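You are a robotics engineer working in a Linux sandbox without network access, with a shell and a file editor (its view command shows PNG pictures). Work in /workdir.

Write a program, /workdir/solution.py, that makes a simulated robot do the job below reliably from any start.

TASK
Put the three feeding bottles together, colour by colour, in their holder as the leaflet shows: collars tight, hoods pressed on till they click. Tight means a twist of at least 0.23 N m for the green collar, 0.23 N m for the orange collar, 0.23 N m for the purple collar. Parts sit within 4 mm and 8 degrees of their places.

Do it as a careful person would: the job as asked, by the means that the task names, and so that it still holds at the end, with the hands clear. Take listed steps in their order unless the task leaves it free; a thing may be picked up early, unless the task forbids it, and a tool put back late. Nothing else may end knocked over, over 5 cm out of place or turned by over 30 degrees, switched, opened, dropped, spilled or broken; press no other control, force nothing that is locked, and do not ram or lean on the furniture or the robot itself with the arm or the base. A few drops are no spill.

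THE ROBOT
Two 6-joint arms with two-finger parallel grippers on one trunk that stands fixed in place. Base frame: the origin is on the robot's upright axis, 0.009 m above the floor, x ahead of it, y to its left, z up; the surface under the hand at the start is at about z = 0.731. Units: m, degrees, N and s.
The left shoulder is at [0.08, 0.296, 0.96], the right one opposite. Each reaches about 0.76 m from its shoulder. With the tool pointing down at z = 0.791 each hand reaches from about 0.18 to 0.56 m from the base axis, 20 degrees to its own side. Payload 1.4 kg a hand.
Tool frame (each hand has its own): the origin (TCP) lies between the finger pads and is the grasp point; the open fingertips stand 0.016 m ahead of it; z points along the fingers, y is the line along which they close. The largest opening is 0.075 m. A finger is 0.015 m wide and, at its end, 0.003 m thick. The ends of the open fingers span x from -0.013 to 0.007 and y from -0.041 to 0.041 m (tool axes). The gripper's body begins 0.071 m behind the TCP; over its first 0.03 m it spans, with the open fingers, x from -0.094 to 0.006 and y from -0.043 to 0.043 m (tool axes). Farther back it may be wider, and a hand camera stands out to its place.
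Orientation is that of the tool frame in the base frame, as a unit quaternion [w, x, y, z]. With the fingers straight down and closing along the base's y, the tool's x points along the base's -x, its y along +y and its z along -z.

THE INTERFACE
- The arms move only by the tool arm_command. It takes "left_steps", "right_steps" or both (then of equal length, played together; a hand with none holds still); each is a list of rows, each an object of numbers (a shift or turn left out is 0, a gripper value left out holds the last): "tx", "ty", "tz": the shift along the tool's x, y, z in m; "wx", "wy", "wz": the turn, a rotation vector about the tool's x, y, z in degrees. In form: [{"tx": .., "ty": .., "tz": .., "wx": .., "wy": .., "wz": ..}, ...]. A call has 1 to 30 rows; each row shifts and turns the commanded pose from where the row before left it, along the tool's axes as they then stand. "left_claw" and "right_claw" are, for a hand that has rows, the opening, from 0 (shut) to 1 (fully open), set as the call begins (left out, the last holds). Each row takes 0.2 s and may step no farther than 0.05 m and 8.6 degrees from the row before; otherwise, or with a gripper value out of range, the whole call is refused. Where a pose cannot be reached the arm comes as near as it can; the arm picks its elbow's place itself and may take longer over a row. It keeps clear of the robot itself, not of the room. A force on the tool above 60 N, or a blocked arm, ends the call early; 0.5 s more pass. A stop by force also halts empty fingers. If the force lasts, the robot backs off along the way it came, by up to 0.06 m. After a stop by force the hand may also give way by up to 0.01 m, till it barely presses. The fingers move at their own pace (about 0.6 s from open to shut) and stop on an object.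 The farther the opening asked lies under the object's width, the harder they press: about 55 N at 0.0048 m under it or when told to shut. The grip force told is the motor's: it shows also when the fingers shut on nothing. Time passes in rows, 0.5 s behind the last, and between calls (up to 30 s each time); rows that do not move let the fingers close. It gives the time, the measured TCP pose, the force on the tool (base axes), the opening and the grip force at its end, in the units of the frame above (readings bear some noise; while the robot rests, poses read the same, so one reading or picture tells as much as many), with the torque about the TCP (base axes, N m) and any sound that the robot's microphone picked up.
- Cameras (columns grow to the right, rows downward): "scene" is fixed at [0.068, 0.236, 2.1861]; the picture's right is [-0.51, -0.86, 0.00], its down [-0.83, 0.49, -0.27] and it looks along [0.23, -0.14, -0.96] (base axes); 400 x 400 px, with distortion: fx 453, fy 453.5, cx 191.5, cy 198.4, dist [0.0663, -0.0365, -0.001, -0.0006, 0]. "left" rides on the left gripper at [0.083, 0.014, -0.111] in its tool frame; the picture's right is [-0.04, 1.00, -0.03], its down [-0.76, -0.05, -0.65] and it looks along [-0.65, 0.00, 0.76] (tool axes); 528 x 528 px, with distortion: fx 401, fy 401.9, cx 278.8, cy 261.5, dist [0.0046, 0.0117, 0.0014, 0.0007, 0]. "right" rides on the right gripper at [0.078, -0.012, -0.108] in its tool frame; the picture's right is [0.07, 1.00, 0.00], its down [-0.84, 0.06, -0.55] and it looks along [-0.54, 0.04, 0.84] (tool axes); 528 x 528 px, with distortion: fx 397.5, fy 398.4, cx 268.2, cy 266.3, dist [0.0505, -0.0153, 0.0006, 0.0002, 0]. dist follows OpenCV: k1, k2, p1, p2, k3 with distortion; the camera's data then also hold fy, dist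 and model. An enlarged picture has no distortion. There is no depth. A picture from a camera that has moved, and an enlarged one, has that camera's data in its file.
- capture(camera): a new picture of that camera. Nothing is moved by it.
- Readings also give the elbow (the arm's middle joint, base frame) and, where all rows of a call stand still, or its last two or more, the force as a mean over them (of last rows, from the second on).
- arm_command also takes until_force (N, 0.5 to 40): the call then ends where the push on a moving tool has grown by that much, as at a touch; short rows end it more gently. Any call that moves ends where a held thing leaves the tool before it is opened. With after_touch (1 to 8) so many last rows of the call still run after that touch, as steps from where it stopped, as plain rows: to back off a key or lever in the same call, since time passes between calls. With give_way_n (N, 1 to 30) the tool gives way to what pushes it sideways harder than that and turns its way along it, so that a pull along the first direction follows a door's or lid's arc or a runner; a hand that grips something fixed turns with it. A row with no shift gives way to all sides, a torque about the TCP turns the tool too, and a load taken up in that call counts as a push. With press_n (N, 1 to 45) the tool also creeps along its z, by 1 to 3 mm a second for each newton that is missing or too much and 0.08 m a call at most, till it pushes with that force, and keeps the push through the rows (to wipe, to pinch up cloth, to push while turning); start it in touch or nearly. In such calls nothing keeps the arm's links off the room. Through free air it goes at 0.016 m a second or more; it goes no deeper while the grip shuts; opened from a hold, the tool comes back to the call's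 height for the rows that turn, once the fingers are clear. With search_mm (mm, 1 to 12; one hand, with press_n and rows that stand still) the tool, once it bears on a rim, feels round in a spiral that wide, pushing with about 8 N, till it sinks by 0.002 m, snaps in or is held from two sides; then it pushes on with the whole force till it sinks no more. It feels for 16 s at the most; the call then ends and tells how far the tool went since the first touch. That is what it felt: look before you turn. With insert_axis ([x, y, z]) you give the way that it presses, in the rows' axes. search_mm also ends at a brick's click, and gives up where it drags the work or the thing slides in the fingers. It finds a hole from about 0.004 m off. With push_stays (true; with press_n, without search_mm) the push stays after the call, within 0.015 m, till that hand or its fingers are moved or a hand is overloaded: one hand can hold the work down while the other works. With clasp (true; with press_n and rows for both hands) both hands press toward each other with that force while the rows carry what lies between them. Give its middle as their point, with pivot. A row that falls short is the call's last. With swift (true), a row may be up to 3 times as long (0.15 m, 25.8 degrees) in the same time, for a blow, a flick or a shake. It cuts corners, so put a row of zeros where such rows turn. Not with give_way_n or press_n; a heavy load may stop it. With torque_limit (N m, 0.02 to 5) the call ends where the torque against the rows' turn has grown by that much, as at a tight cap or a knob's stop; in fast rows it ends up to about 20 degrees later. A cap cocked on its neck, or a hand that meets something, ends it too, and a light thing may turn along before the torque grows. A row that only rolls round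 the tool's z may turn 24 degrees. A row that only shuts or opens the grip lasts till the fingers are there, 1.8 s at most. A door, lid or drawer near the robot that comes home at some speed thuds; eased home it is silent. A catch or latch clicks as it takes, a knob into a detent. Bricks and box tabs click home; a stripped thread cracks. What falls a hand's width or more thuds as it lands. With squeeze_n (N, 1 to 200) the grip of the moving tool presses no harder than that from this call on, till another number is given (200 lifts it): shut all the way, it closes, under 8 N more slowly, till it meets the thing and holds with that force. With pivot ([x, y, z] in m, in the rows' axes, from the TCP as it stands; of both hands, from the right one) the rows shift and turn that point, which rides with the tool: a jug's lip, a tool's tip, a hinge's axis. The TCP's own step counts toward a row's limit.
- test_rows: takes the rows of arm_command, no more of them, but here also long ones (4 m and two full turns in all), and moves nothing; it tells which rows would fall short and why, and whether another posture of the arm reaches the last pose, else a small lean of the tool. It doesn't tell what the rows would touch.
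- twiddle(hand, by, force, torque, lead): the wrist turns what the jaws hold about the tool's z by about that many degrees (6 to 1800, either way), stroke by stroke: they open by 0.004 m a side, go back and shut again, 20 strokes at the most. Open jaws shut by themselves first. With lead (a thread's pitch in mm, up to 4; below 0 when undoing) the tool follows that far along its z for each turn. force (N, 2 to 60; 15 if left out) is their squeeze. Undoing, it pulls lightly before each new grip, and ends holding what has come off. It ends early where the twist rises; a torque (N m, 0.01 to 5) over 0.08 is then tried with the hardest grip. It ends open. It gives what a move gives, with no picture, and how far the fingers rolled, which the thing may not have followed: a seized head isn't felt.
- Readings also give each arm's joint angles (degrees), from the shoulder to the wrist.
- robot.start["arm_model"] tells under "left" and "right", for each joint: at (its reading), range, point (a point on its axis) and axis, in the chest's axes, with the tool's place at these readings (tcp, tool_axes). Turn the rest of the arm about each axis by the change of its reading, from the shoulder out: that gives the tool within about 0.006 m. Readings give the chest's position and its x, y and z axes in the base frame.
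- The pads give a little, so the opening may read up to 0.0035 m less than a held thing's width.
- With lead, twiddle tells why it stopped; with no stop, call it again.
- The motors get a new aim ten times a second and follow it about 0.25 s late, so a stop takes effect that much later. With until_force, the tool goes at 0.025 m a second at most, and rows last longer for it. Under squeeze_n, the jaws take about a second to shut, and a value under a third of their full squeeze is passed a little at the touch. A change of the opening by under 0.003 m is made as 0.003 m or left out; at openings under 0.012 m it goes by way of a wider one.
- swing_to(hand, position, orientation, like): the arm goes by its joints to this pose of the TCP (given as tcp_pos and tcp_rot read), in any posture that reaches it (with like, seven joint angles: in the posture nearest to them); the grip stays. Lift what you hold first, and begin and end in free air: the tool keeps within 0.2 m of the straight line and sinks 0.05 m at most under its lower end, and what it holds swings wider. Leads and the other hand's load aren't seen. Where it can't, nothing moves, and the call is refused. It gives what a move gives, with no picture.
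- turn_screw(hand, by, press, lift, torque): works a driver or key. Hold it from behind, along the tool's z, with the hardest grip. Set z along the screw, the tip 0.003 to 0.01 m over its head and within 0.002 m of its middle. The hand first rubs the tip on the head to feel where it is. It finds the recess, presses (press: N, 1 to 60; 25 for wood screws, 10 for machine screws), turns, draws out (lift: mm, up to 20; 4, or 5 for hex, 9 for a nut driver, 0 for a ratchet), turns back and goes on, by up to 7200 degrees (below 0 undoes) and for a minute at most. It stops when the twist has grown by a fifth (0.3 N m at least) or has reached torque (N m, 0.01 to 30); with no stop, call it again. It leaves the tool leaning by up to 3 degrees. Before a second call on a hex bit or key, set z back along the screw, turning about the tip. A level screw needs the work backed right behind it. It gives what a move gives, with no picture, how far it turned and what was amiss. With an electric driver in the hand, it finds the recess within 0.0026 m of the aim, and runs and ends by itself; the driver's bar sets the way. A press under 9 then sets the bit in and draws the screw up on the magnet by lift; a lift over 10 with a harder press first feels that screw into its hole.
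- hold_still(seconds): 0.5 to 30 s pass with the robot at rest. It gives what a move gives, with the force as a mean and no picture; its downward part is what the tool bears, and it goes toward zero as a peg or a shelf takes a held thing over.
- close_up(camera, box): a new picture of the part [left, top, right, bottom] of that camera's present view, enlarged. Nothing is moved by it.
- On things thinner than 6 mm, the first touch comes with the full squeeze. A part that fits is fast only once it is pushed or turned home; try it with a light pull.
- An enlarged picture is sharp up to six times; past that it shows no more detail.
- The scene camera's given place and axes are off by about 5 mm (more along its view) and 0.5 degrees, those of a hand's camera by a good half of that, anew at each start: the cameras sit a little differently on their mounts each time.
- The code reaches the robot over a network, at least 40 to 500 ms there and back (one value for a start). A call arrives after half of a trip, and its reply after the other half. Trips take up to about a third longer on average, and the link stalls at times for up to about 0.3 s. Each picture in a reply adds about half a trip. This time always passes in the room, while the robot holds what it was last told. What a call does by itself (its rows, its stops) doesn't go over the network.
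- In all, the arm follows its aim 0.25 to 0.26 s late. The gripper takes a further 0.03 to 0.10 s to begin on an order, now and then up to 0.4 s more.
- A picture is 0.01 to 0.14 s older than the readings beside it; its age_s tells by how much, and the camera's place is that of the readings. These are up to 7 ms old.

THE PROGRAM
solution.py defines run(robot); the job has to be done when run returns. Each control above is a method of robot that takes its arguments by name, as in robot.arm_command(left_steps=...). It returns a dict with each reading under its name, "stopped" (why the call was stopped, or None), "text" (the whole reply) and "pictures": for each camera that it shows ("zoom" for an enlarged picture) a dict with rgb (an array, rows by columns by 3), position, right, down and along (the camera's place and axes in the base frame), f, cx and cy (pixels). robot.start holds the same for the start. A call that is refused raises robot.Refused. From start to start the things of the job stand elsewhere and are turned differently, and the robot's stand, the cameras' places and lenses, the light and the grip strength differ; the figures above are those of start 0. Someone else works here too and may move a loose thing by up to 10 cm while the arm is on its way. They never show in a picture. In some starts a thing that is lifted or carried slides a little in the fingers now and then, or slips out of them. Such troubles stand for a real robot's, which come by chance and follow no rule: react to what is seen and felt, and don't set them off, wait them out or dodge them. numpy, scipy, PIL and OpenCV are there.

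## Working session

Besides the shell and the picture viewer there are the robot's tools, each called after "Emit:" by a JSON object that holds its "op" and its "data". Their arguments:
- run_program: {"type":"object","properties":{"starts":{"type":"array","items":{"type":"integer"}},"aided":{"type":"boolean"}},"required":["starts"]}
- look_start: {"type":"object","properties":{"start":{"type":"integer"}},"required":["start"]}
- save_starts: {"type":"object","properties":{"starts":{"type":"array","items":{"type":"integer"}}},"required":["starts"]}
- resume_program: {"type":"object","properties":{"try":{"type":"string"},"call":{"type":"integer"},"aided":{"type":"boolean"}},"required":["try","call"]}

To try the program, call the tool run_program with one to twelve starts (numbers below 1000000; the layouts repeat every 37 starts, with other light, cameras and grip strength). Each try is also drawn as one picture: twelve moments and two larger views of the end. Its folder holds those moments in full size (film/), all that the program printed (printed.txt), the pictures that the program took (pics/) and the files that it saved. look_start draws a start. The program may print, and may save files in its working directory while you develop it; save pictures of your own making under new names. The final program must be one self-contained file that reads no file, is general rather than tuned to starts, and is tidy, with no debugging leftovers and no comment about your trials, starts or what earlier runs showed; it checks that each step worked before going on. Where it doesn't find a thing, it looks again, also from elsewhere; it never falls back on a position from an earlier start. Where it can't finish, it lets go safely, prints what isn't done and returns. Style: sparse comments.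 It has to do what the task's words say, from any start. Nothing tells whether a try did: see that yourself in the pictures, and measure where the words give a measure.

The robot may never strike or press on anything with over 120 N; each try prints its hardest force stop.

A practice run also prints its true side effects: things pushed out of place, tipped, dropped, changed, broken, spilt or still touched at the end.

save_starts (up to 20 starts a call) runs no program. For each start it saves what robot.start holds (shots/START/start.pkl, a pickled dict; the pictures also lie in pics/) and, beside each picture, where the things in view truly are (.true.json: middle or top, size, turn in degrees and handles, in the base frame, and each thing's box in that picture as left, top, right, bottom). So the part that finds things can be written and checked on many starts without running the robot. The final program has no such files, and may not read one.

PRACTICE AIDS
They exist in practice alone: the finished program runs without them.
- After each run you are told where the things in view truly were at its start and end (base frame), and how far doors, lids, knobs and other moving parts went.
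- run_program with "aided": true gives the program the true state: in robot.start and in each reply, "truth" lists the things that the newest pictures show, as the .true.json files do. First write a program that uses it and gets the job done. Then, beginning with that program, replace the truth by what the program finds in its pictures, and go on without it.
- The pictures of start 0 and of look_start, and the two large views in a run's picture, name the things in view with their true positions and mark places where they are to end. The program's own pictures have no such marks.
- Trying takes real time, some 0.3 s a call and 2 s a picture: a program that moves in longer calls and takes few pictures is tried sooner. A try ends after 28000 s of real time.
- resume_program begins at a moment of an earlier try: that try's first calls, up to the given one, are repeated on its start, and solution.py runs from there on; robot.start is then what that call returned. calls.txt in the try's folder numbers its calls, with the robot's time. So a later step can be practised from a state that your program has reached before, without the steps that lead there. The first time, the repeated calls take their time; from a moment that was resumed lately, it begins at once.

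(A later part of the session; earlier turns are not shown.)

```bash
cd /workdir && ls -la . src dev runs && cat build.sh && cat src/a_geometry.py
```

```text
.:
total 96
drwxr-xr-x 10 agent agent  4096 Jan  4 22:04 .
drwxr-xr-x 22 root  root   4096 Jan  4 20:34 ..
drwxr-xr-x  2 agent agent  4096 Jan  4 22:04 __pycache__
-rwxr-xr-x  1 agent agent   221 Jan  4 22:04 build.sh
drwxr-xr-x  2 agent agent  4096 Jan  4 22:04 dev
drwxr-xr-x  2 agent agent  4096 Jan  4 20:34 pics
drwxr-xr-x 13 agent agent  4096 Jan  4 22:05 runs
drwxr-xr-x 39 agent agent  4096 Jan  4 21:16 shots
-rw-r--r--  1 agent agent 50040 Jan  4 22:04 solution.py
drwxr-xr-x  2 agent agent  4096 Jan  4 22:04 src
drwxr-xr-x  3 agent agent  4096 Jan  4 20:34 start0
drwxr-xr-x  2 agent agent  4096 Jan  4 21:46 tmp

dev:
total 92
drwxr-xr-x  2 agent agent 4096 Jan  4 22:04 .
drwxr-xr-x 10 agent agent 4096 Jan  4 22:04 ..
-rw-r--r--  1 agent agent 4905 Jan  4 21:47 ba0.py
-rw-r--r--  1 agent agent 1860 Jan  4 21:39 col.py
-rw-r--r--  1 agent agent 1057 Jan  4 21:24 e1.py
-rw-r--r--  1 agent agent 1154 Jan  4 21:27 e2.py
-rw-r--r--  1 agent agent 2257 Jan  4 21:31 e3.py
-rw-r--r--  1 agent agent 1078 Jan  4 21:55 e4.py
-rw-r--r--  1 agent agent  660 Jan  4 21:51 err0.py
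-rw-r--r--  1 agent agent 1850 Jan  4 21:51 err1.py
-rw-r--r--  1 agent agent 1509 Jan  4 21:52 err2.py
-rw-r--r--  1 agent agent 1675 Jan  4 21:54 err3.py
-rw-r--r--  1 agent agent 3770 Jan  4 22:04 hooks.py
-rw-r--r--  1 agent agent 2836 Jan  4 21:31 kin.py
-rw-r--r--  1 agent agent  678 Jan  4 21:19 mont.py
-rw-r--r--  1 agent agent 1196 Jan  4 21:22 stats.py
-rw-r--r--  1 agent agent 1234 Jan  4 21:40 t1.py
-rw-r--r--  1 agent agent 1158 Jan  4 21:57 t4.py
-rw-r--r--  1 agent agent 2274 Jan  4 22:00 t5.py
-rw-r--r--  1 agent agent 1571 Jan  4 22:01 t6.py
-rw-r--r--  1 agent agent 7011 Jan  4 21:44 vis0.py

runs:
total 52
drwxr-xr-x 13 agent agent 4096 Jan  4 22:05 .
drwxr-xr-x 10 agent agent 4096 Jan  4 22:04 ..
drwxr-xr-x  3 agent agent 4096 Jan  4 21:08 002_start1
drwxr-xr-x  4 agent agent 4096 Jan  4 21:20 004_start5
drwxr-xr-x  4 agent agent 4096 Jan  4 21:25 005_start5
drwxr-xr-x  4 agent agent 4096 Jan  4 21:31 006_start5
drwxr-xr-x  4 agent agent 4096 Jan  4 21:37 007_start12
drwxr-xr-x  4 agent agent 4096 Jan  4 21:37 007_start3
drwxr-xr-x  4 agent agent 4096 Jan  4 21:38 007_start7
drwxr-xr-x  4 agent agent 4096 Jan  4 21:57 008_start12
drwxr-xr-x  4 agent agent 4096 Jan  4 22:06 009_start12
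drwxr-xr-x  4 agent agent 4096 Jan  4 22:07 009_start19
drwxr-xr-x  4 agent agent 4096 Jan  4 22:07 009_start34

src:
total 64
drwxr-xr-x  2 agent agent  4096 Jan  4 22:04 .
drwxr-xr-x 10 agent agent  4096 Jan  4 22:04 ..
-rw-r--r--  1 agent agent  3864 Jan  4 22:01 a_geometry.py
-rw-r--r--  1 agent agent 15051 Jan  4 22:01 b_vision.py
-rw-r--r--  1 agent agent 10106 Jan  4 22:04 c_world.py
-rw-r--r--  1 agent agent  8004 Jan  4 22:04 d_arm.py
-rw-r--r--  1 agent agent  9128 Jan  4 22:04 e_look.py
-rw-r--r--  1 agent agent   117 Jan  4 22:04 f_job.py
#!/bin/bash
# ./build.sh final | dev [experiment.py]
cd /workdir
if [ "$1" = final ]; then cat src/*.py | grep -v '#DEV' > solution.py
else cat src/*.py dev/hooks.py $2 > solution.py; fi
python3 -m py_compile solution.py
"""Assembles three feeding bottles in their holder: bottles, nipples, collars, hoods."""
import cv2
import numpy as np
from scipy.ndimage import gaussian_filter1d, uniform_filter1d
from scipy.spatial.transform import Rotation

DEG = np.pi / 180
UP = np.array([0.0, 0.0, 1.0])
COLOURS = ("green", "orange", "purple")


class Trouble(Exception):
    """A step did not work."""


# ---------------------------------------------------------------- geometry

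def unit(v):
    return v / np.maximum(np.linalg.norm(v, axis=-1, keepdims=True), 1e-12)


def rot(v):
    return cv2.Rodrigues(np.asarray(v, float))[0]


def rotvec(R):
    return Rotation.from_matrix(R).as_rotvec()


def pose(p=(0, 0, 0), R=np.eye(3)):
    T = np.eye(4)
    T[:3, :3], T[:3, 3] = R, p
    return T


def inv(T):
    return pose(-T[:3, :3].T @ T[:3, 3], T[:3, :3].T)


def apply(T, X):
    return np.asarray(X) @ T[:3, :3].T + T[:3, 3]


def turned(T, w, about):
    """T turned by the rotation vector w about a point."""
    return pose(about - rot(w) @ about, rot(w)) @ T


def swing(a, b):
    """The shortest rotation vector that takes direction a to b."""
    c = np.cross(a, b)
    n = np.linalg.norm(c)
    if n < 1e-9:
        return np.zeros(3) if a @ b > 0 else np.pi * unit(np.cross(a, [1, 0.3, 0]))
    return c / n * np.arctan2(n, a @ b)


def flat(a, b):
    return np.hypot(a[0] - b[0], a[1] - b[1])


# ---------------------------------------------------------------- kinematics

FLIP = np.diag([-1.0, 1.0, -1.0])
LINKS = np.array([[0, 0, 0], [0.02, 0, 0], [0, 0, 0.264], [0.245, 0, 0.06], [0, 0, -0.074], [0, 0, 0]])
AXES = np.eye(3)[[2, 1, 1, 1, 0, 2]]
ZERO = np.array([0, 0, 90, 90, 0, 0]) * DEG
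TOOL = pose([-0.044, 0, -0.1663], FLIP)
LOW = np.array([-120, -60, 35, -85, -85, -115]) * DEG
HIGH = np.array([120, 110, 160, 86, 85, 115]) * DEG


def chain(base, q):
    """The tool pose, and a point and the direction of each joint's axis."""
    T, points, axes = pose(base), [], []
    for link, axis, angle in zip(LINKS, AXES, q - ZERO):
        T = T @ pose(link, rot(axis * angle))
        points.append(T[:3, 3])
        axes.append(T[:3, :3] @ axis)
    return T @ TOOL, np.array(points), np.array(axes)


def inverse(base, T):
    """Joint angles for one or many tool poses."""
    W = T @ inv(TOOL)
    x, y, z = np.moveaxis(W[..., :3, 3] - base, -1, 0)
    yaw = np.arctan2(y, x)
    c, s = np.cos(yaw)[..., None], np.sin(yaw)[..., None]
    out, side = c * W[..., 0, :3] + s * W[..., 1, :3], c * W[..., 1, :3] - s * W[..., 0, :3]
    pitch = np.arctan2(out[..., 2], W[..., 2, 2])
    r = np.hypot(x, y) - LINKS[1, 0] - LINKS[4, 2] * np.sin(pitch)
    z = z - LINKS[4, 2] * np.cos(pitch)
    a, b = LINKS[2, 2], np.linalg.norm(LINKS[3])
    bend = np.arccos(np.clip((r * r + z * z - a * a - b * b) / (2 * a * b), -1, 1))
    shoulder = np.arctan2(r, z) - np.arctan2(b * np.sin(bend), a + b * np.cos(bend))
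    elbow = bend + np.arctan2(LINKS[3, 2], LINKS[3, 0])
    return np.stack([yaw, shoulder, elbow, pitch + np.pi - shoulder - elbow,
                     -np.arcsin(np.clip(side[..., 2], -1, 1)), np.arctan2(side[..., 0], side[..., 1])], -1)


def slack(q):
    return np.minimum(q - LOW, HIGH - q).min(-1)


def jacobian(base, q):
    T, points, axes = chain(base, q)
    return np.vstack([np.cross(axes, T[:3, 3] - points).T, axes.T])


def gravity_torque(base, q):
    T, points, axes = chain(base, q)
    centres = np.vstack([(points[:-1] + points[1:]) / 2, apply(T, [-0.035, 0, -0.095])])
    weights = np.triu(np.ones((6, 6))) * [0, 12, 9, 4.5, 4, 6]
    return -np.cross(axes, weights @ centres - weights.sum(1)[:, None] * points)[:, 2]


def attitude(heading, tilt, roll=0.0):
    """Fingers down, leaning forward by tilt toward the heading; they close level if roll is 0."""
    return rot(UP * heading) @ rot([0, -tilt, 0]) @ FLIP @ rot(UP * roll)
```

```bash
cd /workdir && cat src/b_vision.py
```

```text
# ---------------------------------------------------------------- outlines in pictures

class Shape:
    """A solid of revolution at nominal size; its profile (radius, height in mm) runs up the outside."""

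    def __init__(self, profile, painted=None, creases=()):
        self.p = p = np.array(profile, float) / 1000
        self.radius, self.height = p.max(0)
        self.middle = UP * self.height / 2
        self.solid = cv2.fillPoly(np.zeros((600, 200), np.uint8), [np.int32(np.round(p * 5000 + [0, 10]))], 1)
        self.d = d = unit(np.diff(p, axis=0))
        self.n = n = d[:, ::-1] * [1, -1]
        faces = np.arange(len(d))
        self.paint = np.isin(faces, faces if painted is None else painted)
        self.crease = np.isin(faces, creases)
        self.convex = (n * np.roll(d, 1, 0)).sum(1) > 0.01
        counts = np.maximum(1, np.linalg.norm(np.diff(p, axis=0), axis=1) / 0.002).astype(int)
        self.along = np.concatenate([i + (np.arange(m) + 0.5) / m for i, m in enumerate(counts)])
        self.around = np.array([(i, a) for i in faces[1:]
                                for a in np.linspace(0, 2 * np.pi, int(p[i, 0] * 3000), endpoint=False)])

    def inside(self, X):
        return self.solid[np.clip(X[..., 2] * 5000 + 10.5, 0, 599).astype(int),
                          np.clip(np.hypot(X[..., 0], X[..., 1]) * 5000 + 0.5, 0, 199).astype(int)] > 0

    def blocks(self, X, D):
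        return self.inside(X + np.arange(0.001, 0.08, 0.001)[:, None, None] * D).any(0)

    @staticmethod
    def spun(rz, angle):
        return np.c_[rz[:, 0] * np.cos(angle), rz[:, 0] * np.sin(angle), rz[:, 1]]

    def points(self, at, angle):
        return self.spun(np.array([np.interp(at, np.arange(len(self.p)), v) for v in self.p.T]).T, angle)

    def outline(self, eye):
        """Visible edge points, their outward normals across the view, and which of them bound the colour."""
        rho, n = np.hypot(*eye[:2]), self.n
        k = n[:, 1] * (eye[2] - self.p[:-1, 1]) - n[:, 0] * self.p[:-1, 0]
        flank = np.repeat(self.along[(np.abs(k) < n[:, 0] * rho)[self.along.astype(int)]], 2)
        f = flank.astype(int)
        fa = np.arccos(-k[f] / n[f, 0] / rho) * (-1) ** np.arange(len(f))
        i, a = self.around[:, 0].astype(int), self.around[:, 1]
        below, above = (n[j, 0] * rho * np.cos(a) + k[j] > 0 for j in (i - 1, i))
        rim = (below != above) & self.convex[i]
        border = (below & above) * (1 * self.paint[i - 1] - self.paint[i])
        keep = rim | (border != 0) | (below & above & self.crease[i])
        paint = np.r_[self.paint[f], (rim & self.paint[i - below] | (border != 0))[keep]]
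        i, border = i[keep], np.r_[0 * f, border[keep]]
        at, a = np.r_[flank, i], np.r_[fa, a[keep]] + np.arctan2(eye[1], eye[0])
        X = self.points(at, a)
        N = self.spun(np.r_[n[f], unit(n[i - 1] + n[i])], a)
        D = unit(eye - X)
        M = unit(np.cross(D, np.r_[self.spun(self.d[f], a[:len(f)]), np.cross(UP, X[len(f):])]))
        M *= np.sign(np.where(border, M[:, 2] * border, (M * N).sum(1)))[:, None]
        shown = ~self.blocks(X + 0.0005 * N, D)
        paint &= (border != 0) | ~self.blocks(X + 0.0012 * M, -D)
        self.last = np.c_[at, a][shown]  #DEV
        return X[shown], M[shown], paint[shown]

    def skin(self, eye):
        """Points spread over the visible coloured surface, and the area that each shows."""
        at = self.along[self.paint[self.along.astype(int)]]
        at, a = np.repeat(at, 12), np.arange(12 * len(at)) * 0.53
        X, N = self.points(at, a), self.spun(self.n[at.astype(int)], a)
        area = (unit(eye - X) * N).sum(1) * np.hypot(X[:, 0], X[:, 1])
        shown = (area > 0) & ~self.blocks(X + 0.0005 * N, unit(eye - X))
        return X[shown], area[shown]


SHAPES = {
    "ring": Shape([(28, 0), (32, 0), (32, 22), (30.5, 22), (25.5, 19), (25.5, 0), (28, 0)], creases=(2, 4)),
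    "bottle": Shape([(0, 0), (23.2, 0), (25, 1.8), (25, 54), (25, 71.9), (25, 73.7), (19.1, 84.2), (19.1, 100),
                     (15.9, 100), (15.9, 85), (0, 85)], painted=(3,), creases=(8,)),
    "nipple": Shape([(0, 4), (18.5, 4), (18.5, 6), (12.8, 6), (12.8, 17), (12.2, 21), (10.5, 24.4), (7.9, 26.8),
                     (5, 27.8), (5.6, 35), (4.8, 39.6), (0, 41.2)]),
    "collar": Shape([(20, 0), (24.2, 0), (24.2, 14.4), (21.5, 14.4), (21.5, 20), (13.3, 20), (13.3, 15), (20, 15)],
                    creases=(4, 5)),
    "hood": Shape([(0, 0), (24.05, 0), (24.05, 37.7), (23.7, 39.8), (22.8, 41.6), (20.5, 43.1), (10, 44.7), (0, 45.3)]),
}
KEYS = {"green": (-1, 0.95, 0.05), "orange": (0.9, -0.45, -0.45), "purple": (0.3, -1.25, 0.95),
        "cream": (0.9, 0.4, -1.3)}
FINGER = np.array([(0.007, 0, 0.016), (0.007, 0.003, 0.016), (-0.007, 0, 0.016), (-0.007, 0.003, 0.016),
                   (0.008, 0, -0.06), (0.008, 0.025, -0.055), (-0.095, 0, -0.05), (-0.095, 0.025, -0.055)])
FINGERTIP = np.array([0.007, 0.0012, 0.0145])


def keyed(rgb, colour):
    """How strongly pixels show a colour, whatever their brightness."""
    return np.log(rgb + 12) @ np.float32(KEYS[colour])


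def camera_pose(pic):
    return pose(pic["position"], rot(rotvec(np.array([pic["right"], pic["down"], pic["along"]]).T)))


class Match:
    """A shape fitted to a picture: pose T in the camera frame, edge points X and their planes of sight N."""

    def __init__(self, T, X=(), N=(), w=(), quality=0.0, shown=0.0):
        self.T, self.X, self.N, self.w, self.quality, self.shown = T, X, N, w, quality, shown


class Picture:
    """A hand camera's picture. Poses here are in its frame, with lengths divided by the set's scale."""

    def __init__(self, pic, mount, opening):
        self.img = np.float32(pic["rgb"])
        self.size = np.array(self.img.shape[1::-1])
        self.f = np.array([pic["f"], pic.get("fy", pic["f"])])
        self.c = np.array([pic["cx"], pic["cy"]])
        self.dist = np.array(pic.get("dist", np.zeros(5)), float)
        self.slopes = {}
        self.free = np.ones(self.img.shape[:2], np.uint8)
        body = [(x, y, z) for x in (0.004, -0.09) for y in (-0.06, 0.06) for z in (-0.058, -0.1)]
        for part in (body, FINGER + [0, opening / 2, 0], (FINGER + [0, opening / 2, 0]) * [1, -1, 1]):
            cv2.fillConvexPoly(self.free, cv2.convexHull(np.int32(self.project(apply(inv(mount), part)))), 0)
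        self.free = cv2.erode(self.free, np.ones((9, 9), np.uint8), borderValue=0)

    def project(self, x):
        u, v = np.moveaxis(x[..., :2] / np.maximum(x[..., 2:], 1e-3), -1, 0)
        k1, k2, p1, p2, k3 = self.dist
        r = np.minimum(u * u + v * v, 1.3)
        g = 1 + r * (k1 + r * (k2 + r * k3)) + 2 * np.clip(p1 * v + p2 * u, -0.01, 0.01)
        return np.stack([u * g + p2 * r, v * g + p1 * r], -1) * self.f + self.c

    def rays(self, px):
        x = np.c_[(px - self.c) / self.f, np.ones(len(px))]
        for _ in range(4):
            x[:, :2] += (px - self.project(x)) / self.f
        return unit(x)

    def at(self, image, px):
        u, v = np.clip(np.round(px), 0, self.size - 1).astype(int).T
        return image[v, u]

    def visible(self, shape, T, others=()):
        """The outline less what the fingers, the frame and other things hide, and the share that is left."""
        X, M, paint = shape.outline(inv(T)[:3, 3])
        x, m = apply(T, X), M @ T[:3, :3].T
        ok = self.open_to(x, others)
        self.last = shape.last[ok]  #DEV
        return X[ok], x[ok], m[ok], paint[ok], ok.mean() if len(ok) else 0.0

    def open_to(self, x, others):
        ok = (x[:, 2] > 0.03) & (self.at(self.free, self.project(x)) > 0)
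        d, far = unit(x), np.linalg.norm(x, axis=1)
        for shape, T in others:
            c, r = apply(T, shape.middle), np.hypot(shape.radius, shape.height / 2)
            near = ok & (np.linalg.norm(np.cross(d, c), axis=1) < r)
            if near.any():
                t = np.minimum(d[near] @ c + np.arange(-r, r, 0.002)[:, None], far[near] - 0.003)
                ok[near] = ~shape.inside(apply(inv(T), t[..., None] * d[near])).any(0)
        return ok

    def scores(self, shape, colour, T, reach, others=()):
        """How well the outline fits when shifted by up to reach steps of two pixels."""
        if colour not in self.slopes:
            K = cv2.GaussianBlur(keyed(self.img, colour), (0, 0), 2.5)
            g = (np.dstack(np.gradient(K)[::-1]) * -6 * self.free[..., None])[::2, ::2]
            self.slopes[colour] = np.pad(g / (np.linalg.norm(g, axis=2, keepdims=True) + 0.1),
                                         ((80, 80), (80, 80), (0, 0)))
        _, x, m, paint, shown = self.visible(shape, T, others)
        x, m = x[paint][::2], m[paint][::2]
        px = self.project(x)
        total = np.zeros((2 * reach + 1,) * 2, np.float32)
        for (u, v), n in zip(np.round(px / 2).astype(int) + 80, np.float32(unit(self.project(x + 1e-4 * m) - px))):
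            total += np.maximum(self.slopes[colour][v - reach:v + reach + 1, u - reach:u + reach + 1] @ n, 0) ** 3
        return total / max(len(x), 20) * min(1, shown / 0.6)

    def shift(self, x, by):
        """The turn about the camera that shifts the point x in the picture."""
        return pose(R=rot(swing(unit(x), self.rays(self.project(x)[None] + by)[0])))

    def peaks(self, shape, colour, T, reach, others=(), count=1):
        S = self.scores(shape, colour, T, reach, others)
        for _ in range(count):
            _, score, _, where = cv2.minMaxLoc(S)
            cv2.circle(S, where, 8, 0, -1)
            c = apply(T, shape.middle)
            yield score, pose(apply(self.shift(c, 2 * (np.array(where) - reach)), c) - c) @ T

    def edges(self, shape, colour, T, reach, others):
        """For each outline point, the best edge within reach pixels across it."""
        X, x, m, paint, shown = self.visible(shape, T, others)
        if paint.sum() < 12:
            return None
        px, tangent = self.project(x), unit(np.cross(m, x))
        t = unit(self.project(x + 1e-4 * tangent) - px)
        n = t[:, ::-1] * [-1, 1]
        k = np.arange(-reach - 4, reach + 4.1, 0.5)
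        line = px[:, None] + k[:, None] * n[:, None]
        rgb = sum(cv2.remap(self.img, np.float32(line + j * t[:, None]), None, cv2.INTER_LINEAR,
                            borderMode=cv2.BORDER_REPLICATE) for j in (-1, 0, 1)) / 3
        G = 2 * np.linalg.norm(gaussian_filter1d(rgb, 1.5, axis=1, order=1), axis=2)
        K = uniform_filter1d(keyed(rgb, colour), 3, axis=1)
        inner, outer = np.roll(K, 4, 1), np.roll(K, -4, 1)
        own = max(np.median(K[paint].max(1)), 0.2)
        coloured = np.clip((inner - outer) / 0.2, 0, 1) * np.clip((inner / own - 0.3) / 0.25, 0, 1)
        W = G / (G + 5) * np.where(paint[:, None], coloured, 1)
        W *= (G >= np.roll(G, 1, 1)) & (G > np.roll(G, -1, 1)) & (np.abs(k) <= reach)
        i, j = np.arange(len(W)), np.argmax(W * np.exp(-0.5 * (k / reach) ** 2), 1).clip(1, len(k) - 2)
        a, b, c = G[i, j - 1], G[i, j], G[i, j + 1]
        found = k[j] + np.clip(0.25 * (c - a) / np.maximum(2 * b - a - c, 1e-3), -0.5, 0.5)
        N = unit(np.cross(self.rays(px + found[:, None] * n), tangent))
        return X, N, W[i, j], paint, own, shown

    def misses(self, match, T):
        """Pixel misses of a match's edges at the pose T, and their slopes by shift and turn."""
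        x = match.X @ T[:3, :3].T
        per = self.f[0] / np.linalg.norm(x + T[:3, 3], axis=1)
        return (match.N * (x + T[:3, 3])).sum(1) * per, np.c_[match.N, np.cross(x, match.N)] * per[:, None]

    def fit(self, shape, colour, T, others=(), lean=0.01, reaches=(6, 4, 2.5, 2)):
        """Draws the pose onto the edges; lean is how far the given axis may be off."""
        axis = T[:3, 2]
        for reach in reaches:
            found = self.edges(shape, colour, T, reach, others)
            if found is None:
                return Match(T)
            X, N, strength, paint, own, shown = found
            match = Match(T, X, N, shown=shown)
            match.idx = self.last  #DEV
            for _ in range(4):
                r, J = self.misses(match, T)
                match.w = strength ** 2 / (1 + (r / (0.3 * reach)) ** 2) ** 2
                H, g = normal_equations(J, r, match.w)
                H += np.diag([1e4] * 3 + [lean ** -2] * 3)
                H[3:, 3:] += 1e8 * np.outer(T[:3, 2], T[:3, 2])
                g[3:] += swing(axis, T[:3, 2]) / lean ** 2
                step = -np.linalg.solve(H, g)
                match.T = T = pose(T[:3, 3] + step[:3], rot(step[3:]) @ T[:3, :3])
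        good = (np.abs(self.misses(match, T)[0]) < 1.2) & (strength > 0.15)
        skin, area = shape.skin(inv(T)[:3, 3])
        area = area * self.open_to(apply(T, skin), others)
        filled = area @ (keyed(self.at(self.img, self.project(apply(T, skin))), colour) > 0.35 * own)
        match.quality = np.average(good, weights=1 + paint) * filled / (area.sum() + 1e-9)
        match.good = good  #DEV
        return match

    def find(self, shape, colour, T, reach, others=(), lean=0.01):
        """The best match within reach pixels of a pose."""
        guesses = [T] + [G for _, G in self.peaks(shape, colour, T, min(int(reach / 2), 78), others, 2)]
        return max((self.fit(shape, colour, G, others, lean) for G in guesses),
                   key=lambda m: m.quality * min(1, m.shown / 0.4))

    def fingertips(self, mount, opening):
        """The shift of the camera on its mount that the two fingertips show, and how surely."""
        dark = np.log(cv2.GaussianBlur(self.img, (0, 0), 0.7).max(2) + 15)
        rays, sure, half = [], [], opening / 2 + FINGERTIP[1]
        for side in (1, -1):
            corners = np.array([(0, 0, 0), (0, -1.2, 0), (0, 1.2, 0), (0, 4, -14), (-12, 3, -14), (-12, -1.2, 0)])
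            px = self.project(apply(inv(mount), (FINGERTIP + [0, opening / 2, 0] + corners / 1000) * [1, side, 1]))
            hull = cv2.convexHull(np.int32((px - px[0] + [14.5, 9.5]) * 8))
            mask = cv2.resize(cv2.fillConvexPoly(np.ones((192, 232), np.float32), hull, 0), (29, 24),
                              interpolation=cv2.INTER_AREA)
            patch = cv2.getRectSubPix(dark, (89, 84), (px[0, 0], px[0, 1] + 2.5))
            S = cv2.matchTemplate(patch, cv2.GaussianBlur(mask, (0, 0), 1), cv2.TM_CCOEFF_NORMED)
            _, score, _, where = cv2.minMaxLoc(cv2.resize(S, None, fx=5, fy=5, interpolation=cv2.INTER_CUBIC))
            rays.append(mount[:3, :3] @ self.rays(px[:1] - 30 + (np.array(where) - 2) / 5)[0])
            sure.append(score)
        far = np.linalg.lstsq(np.c_[rays[0], -rays[1]], [0, 2 * half, 0], rcond=None)[0]
        return FINGERTIP * [1, 0, 1] - mount[:3, 3] - far @ rays / 2, min(sure)


def normal_equations(J, r, w):
    """Of a weighted edge fit, allowing for a blur that swells or shrinks the whole outline a little."""
    mean, total = w @ J, w.sum() + 1 / 0.25 ** 2
    return J.T @ (J * w[:, None]) - np.outer(mean, mean) / total, J.T @ (w * r) - mean * (w @ r) / total
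```

```bash
cd /workdir && cat src/c_world.py
```

```text
# ---------------------------------------------------------------- the map and the arms' true geometry

LEVELS = {"tray": 0.0, "table": -0.004, "holder": 0.0043}
PLAY = np.array([0.2, 0.1, 0.08, 0.12, 0.15, 0.12]) * DEG


class Unknown:
    """Numbers to be estimated, with the spread of their prior."""

    def __init__(self, value, spread):
        self.x = np.array(value, float)
        self.prior, self.spread = self.x.copy(), np.array(spread, float)


class Thing:
    """A part during one stay at one place. Only those with a level stand upright there and serve as landmarks."""

    def __init__(self, kind, colour, T, level=None):
        self.kind, self.colour, self.shape, self.level = kind, colour, SHAPES[kind], level
        self.place = Unknown(T[:3, 3], [1.0] * 3)
        self.R = T[:3, :3] if level is None else np.eye(3)

    def __str__(self):
        return self.kind if self.kind == "nipple" else f"{self.colour} {self.kind}"

    @property
    def p(self):
        return self.place.x

    @property
    def T(self):
        return pose(self.p, self.R)

    @property
    def middle(self):
        return apply(self.T, self.shape.middle)


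class Calibration:
    """How an arm truly stands at given readings: joint offsets, base shift and turn, sag and camera mount."""

    def __init__(self, base, mount):
        self.base, self.given_mount, self.tips = base, mount, []
        self.error = Unknown(np.zeros(20), np.r_[np.array([1, 1, 1.5, 3, 3, 3]) * DEG, [0.01] * 3,
                                                 np.array([0.4, 1.2, 0.2]) * DEG, np.array([0.04, 0.25]) * DEG,
                                                 [0.003] * 3, [0.4 * DEG] * 3])
        self.error.x[12:14] = self.error.prior[12:14] = np.array([0.05, 0.45]) * DEG

    def note_fingertips(self, shift, sure):
        if sure > 0.8 and np.abs(shift).max() < 0.012:
            self.tips.append(shift)
            self.error.prior[14:17] = np.median(self.tips, 0)
            self.error.spread[14:17] = 0.0006 if len(self.tips) > 2 else 0.002

    @property
    def mount(self):
        return pose(self.error.x[14:17], rot(self.error.x[17:20])) @ self.given_mount

    @property
    def stand(self):
        return pose(self.error.x[6:9]) @ turned(np.eye(4), self.error.x[9:12], self.base)

    def loads(self, q):
        return gravity_torque(self.base, q)[:, None] * np.repeat(np.eye(2), 3, 0)

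    def offsets(self, q):
        return self.error.x[:6] + self.loads(q) @ self.error.x[12:14]

    def tool(self, q):
        return self.stand @ chain(self.base, q + self.offsets(q))[0]

    def joints(self, T):
        """The readings at which the tool truly has the pose T (or each of many similar poses)."""
        q = inverse(self.base, inv(self.stand) @ T)
        return q - self.offsets(np.median(q.reshape(-1, 6), 0))

    def camera(self, q):
        """The camera's pose, and its shift and turn (own axes) by the errors and by the joints' play."""
        tool, points, axes = chain(self.base, q + self.offsets(q))
        C = tool @ self.mount

        def turn(axes, points):
            return np.c_[np.cross(axes, C[:3, 3] - points) @ C[:3, :3], axes @ C[:3, :3]].T

        def shift(axes):
            return np.c_[axes @ C[:3, :3], 0 * axes].T

        joints, own = turn(axes, points), tool[:3, :3].T
        return self.stand @ C, np.hstack([joints, shift(np.eye(3)), turn(np.eye(3), self.base),
                                          joints @ self.loads(q), shift(own), turn(own, tool[:3, 3]), joints])


class View:
    """A picture with the posture that it was taken in and the landmarks matched in it."""

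    def __init__(self, world, cal, pic, opening):
        self.world, self.cal = world, cal
        self.read = inverse(cal.base, camera_pose(pic) @ inv(cal.given_mount))
        self.picture = Picture(pic, cal.mount, opening)
        self.play = Unknown(np.zeros(6), PLAY)
        self.matches = {}

    @property
    def tool(self):
        return self.cal.tool(self.read + self.play.x)

    @property
    def camera(self):
        return self.tool @ self.cal.mount

    def seen(self, T):
        T = inv(self.camera) @ T
        return pose(T[:3, 3] / self.world.scale, T[:3, :3])

    def placed(self, T):
        return self.camera @ pose(T[:3, 3] * self.world.scale, T[:3, :3])

    def on_level(self, x, z):
        """Where the line of sight through x meets the height z."""
        C = self.camera
        d = C[:3, :3] @ unit(x)
        return C[:3, 3] + d * (z - C[2, 3]) / min(d[2], -0.05)

    def others(self, things):
        return [(t.shape, self.seen(t.T)) for t in things]


class World:
    def __init__(self):
        self.common = Unknown([1.0, 0.745], [0.06, 0.02])
        self.things, self.views = [], []
        self.bench = None

    @property
    def scale(self):
        return self.common.x[0]

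    def height(self, level):
        return self.common.x[1] + LEVELS[level] * self.scale

    def all(self, kind, colour=None):
        return [t for t in self.things if t.kind == kind and colour in (None, t.colour)]

    def adjust(self, rounds=2, tolerance=1.0):
        """Bundle adjustment of the landmarks, the scale and both arms over all views."""
        marks = list(dict.fromkeys(t for v in self.views for t in v.matches))
        unknowns = [self.common, *dict.fromkeys(v.cal.error for v in self.views),
                    *(t.place for t in marks), *(v.play for v in self.views)]
        ends = np.cumsum([len(u.x) for u in unknowns])
        index = {u: np.arange(e - len(u.x), e) for u, e in zip(unknowns, ends)}
        for _ in range(rounds):
            H = np.diag(np.concatenate([u.spread ** -2 for u in unknowns]))
            g = np.concatenate([(u.x - u.prior) / u.spread ** 2 for u in unknowns])
            for t in marks:
                i = np.r_[index[t.place][2], 0, 1]
                J = np.array([1, -LEVELS[t.level], -1]) / 0.0003
                r = (t.p[2] - self.height(t.level)) / 0.0003
                w = 1 / (1 + (r / 4 / tolerance) ** 2)
                H[np.ix_(i, i)] += w * np.outer(J, J)
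                g[i] += w * J * r
            for v in self.views:
                C, moves = v.cal.camera(v.read + v.play.x)
                for t, match in v.matches.items():
                    T = inv(C) @ t.T
                    T[:3, 3] /= self.scale
                    r, J = v.picture.misses(match, T)
                    match.miss = np.sqrt(np.average(r * r, weights=match.w))
                    Hm, gm = normal_equations(J, r, match.w)
                    D = np.zeros((6, 30))
                    D[:3, :26] = np.cross(T[:3, 3], moves[3:].T).T - moves[:3] / self.scale
                    D[3:, :26] = -moves[3:]
                    D[:3, 26:] = np.c_[C[:3, :3].T, -T[:3, 3]] / self.scale
                    i = np.r_[index[v.cal.error], index[v.play], index[t.place], 0]
                    w = 0.5 / (1 + (match.miss / tolerance) ** 2)
                    H[np.ix_(i, i)] += w * D.T @ Hm @ D
                    g[i] += w * D.T @ gm
            step = np.linalg.solve(H, g)
            for u in unknowns:
                u.x = u.x - step[index[u]]

    def prune(self):
        for v in self.views:
            v.matches = {t: m for t, m in v.matches.items() if m.miss < 1.5}

    def register(self, view, reach=10, extra=()):
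        """Matches the landmarks where they are expected in a view and adjusts everything to it."""
        picture, things = view.picture, self.things + list(extra)
        others = view.others(things)
        marks = [i for i, t in enumerate(things) if t.level and picture.visible(*others[i])[-1] > 0.35]
        view.matches = {}
        if marks:
            total = sum(picture.scores(things[i].shape, things[i].colour, others[i][1], reach) for i in marks)
            by = 2 * (np.array(cv2.minMaxLoc(cv2.GaussianBlur(total, (0, 0), reach / 12))[3]) - reach)
            turn = picture.shift(np.mean([unit(others[i][1][:3, 3]) for i in marks], 0), by)
            others = [(shape, turn @ T) for shape, T in others]
        for i in marks:
            shape, T = others[i]
            match = picture.fit(shape, things[i].colour, T, others[:i] + others[i + 1:],
                                reaches=(reach / 2, 3, 2, 2))
            if match.quality > 0.5 and match.shown > 0.3:
                view.matches[things[i]] = match
        if view not in self.views:
            self.views.append(view)
        self.adjust(1, 5)
        self.adjust(2)
        self.prune()

    def sweep(self, view, wanted):
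        """Searches a whole view for upright things of the wanted kinds and colours."""
        picture, found = view.picture, []
        grid = np.array([(u, v) for u in range(44, picture.size[0], 88) for v in range(44, picture.size[1], 88)])
        for kind, colour in wanted:
            shape, peaks = SHAPES[kind], []
            level = "holder" if kind == "ring" else "tray"
            lift = shape.middle * self.scale

            def standing(x):
                return pose(view.on_level(x, self.height(level) + lift[2]) - lift)

            for ray in picture.rays(grid):
                if flat(standing(ray)[:3, 3], view.camera[:3, 3]) < 0.6:
                    peaks += picture.peaks(shape, colour, view.seen(standing(ray)), 28, count=3)
            taken = []
            for score, T in sorted(peaks, key=lambda p: -p[0]):
                T = standing(apply(T, shape.middle))
                if score < 0.06 or len(taken) == (9 if kind == "nipple" else 4):
                    break
                if all(flat(T[:3, 3], p) > 0.012 for p in taken):
                    taken.append(T[:3, 3])
                    match = picture.fit(shape, colour, view.seen(T), lean=0.04)
                    T = standing(apply(match.T, shape.middle))
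                    size = np.linalg.norm(view.seen(T)[:3, 3]) / np.linalg.norm(match.T[:3, 3])
                    if match.quality > 0.5 and match.shown > 0.55 and 0.85 < size < 1.17:
                        found.append((Thing(kind, colour, T, level), view, match))
        return found
```

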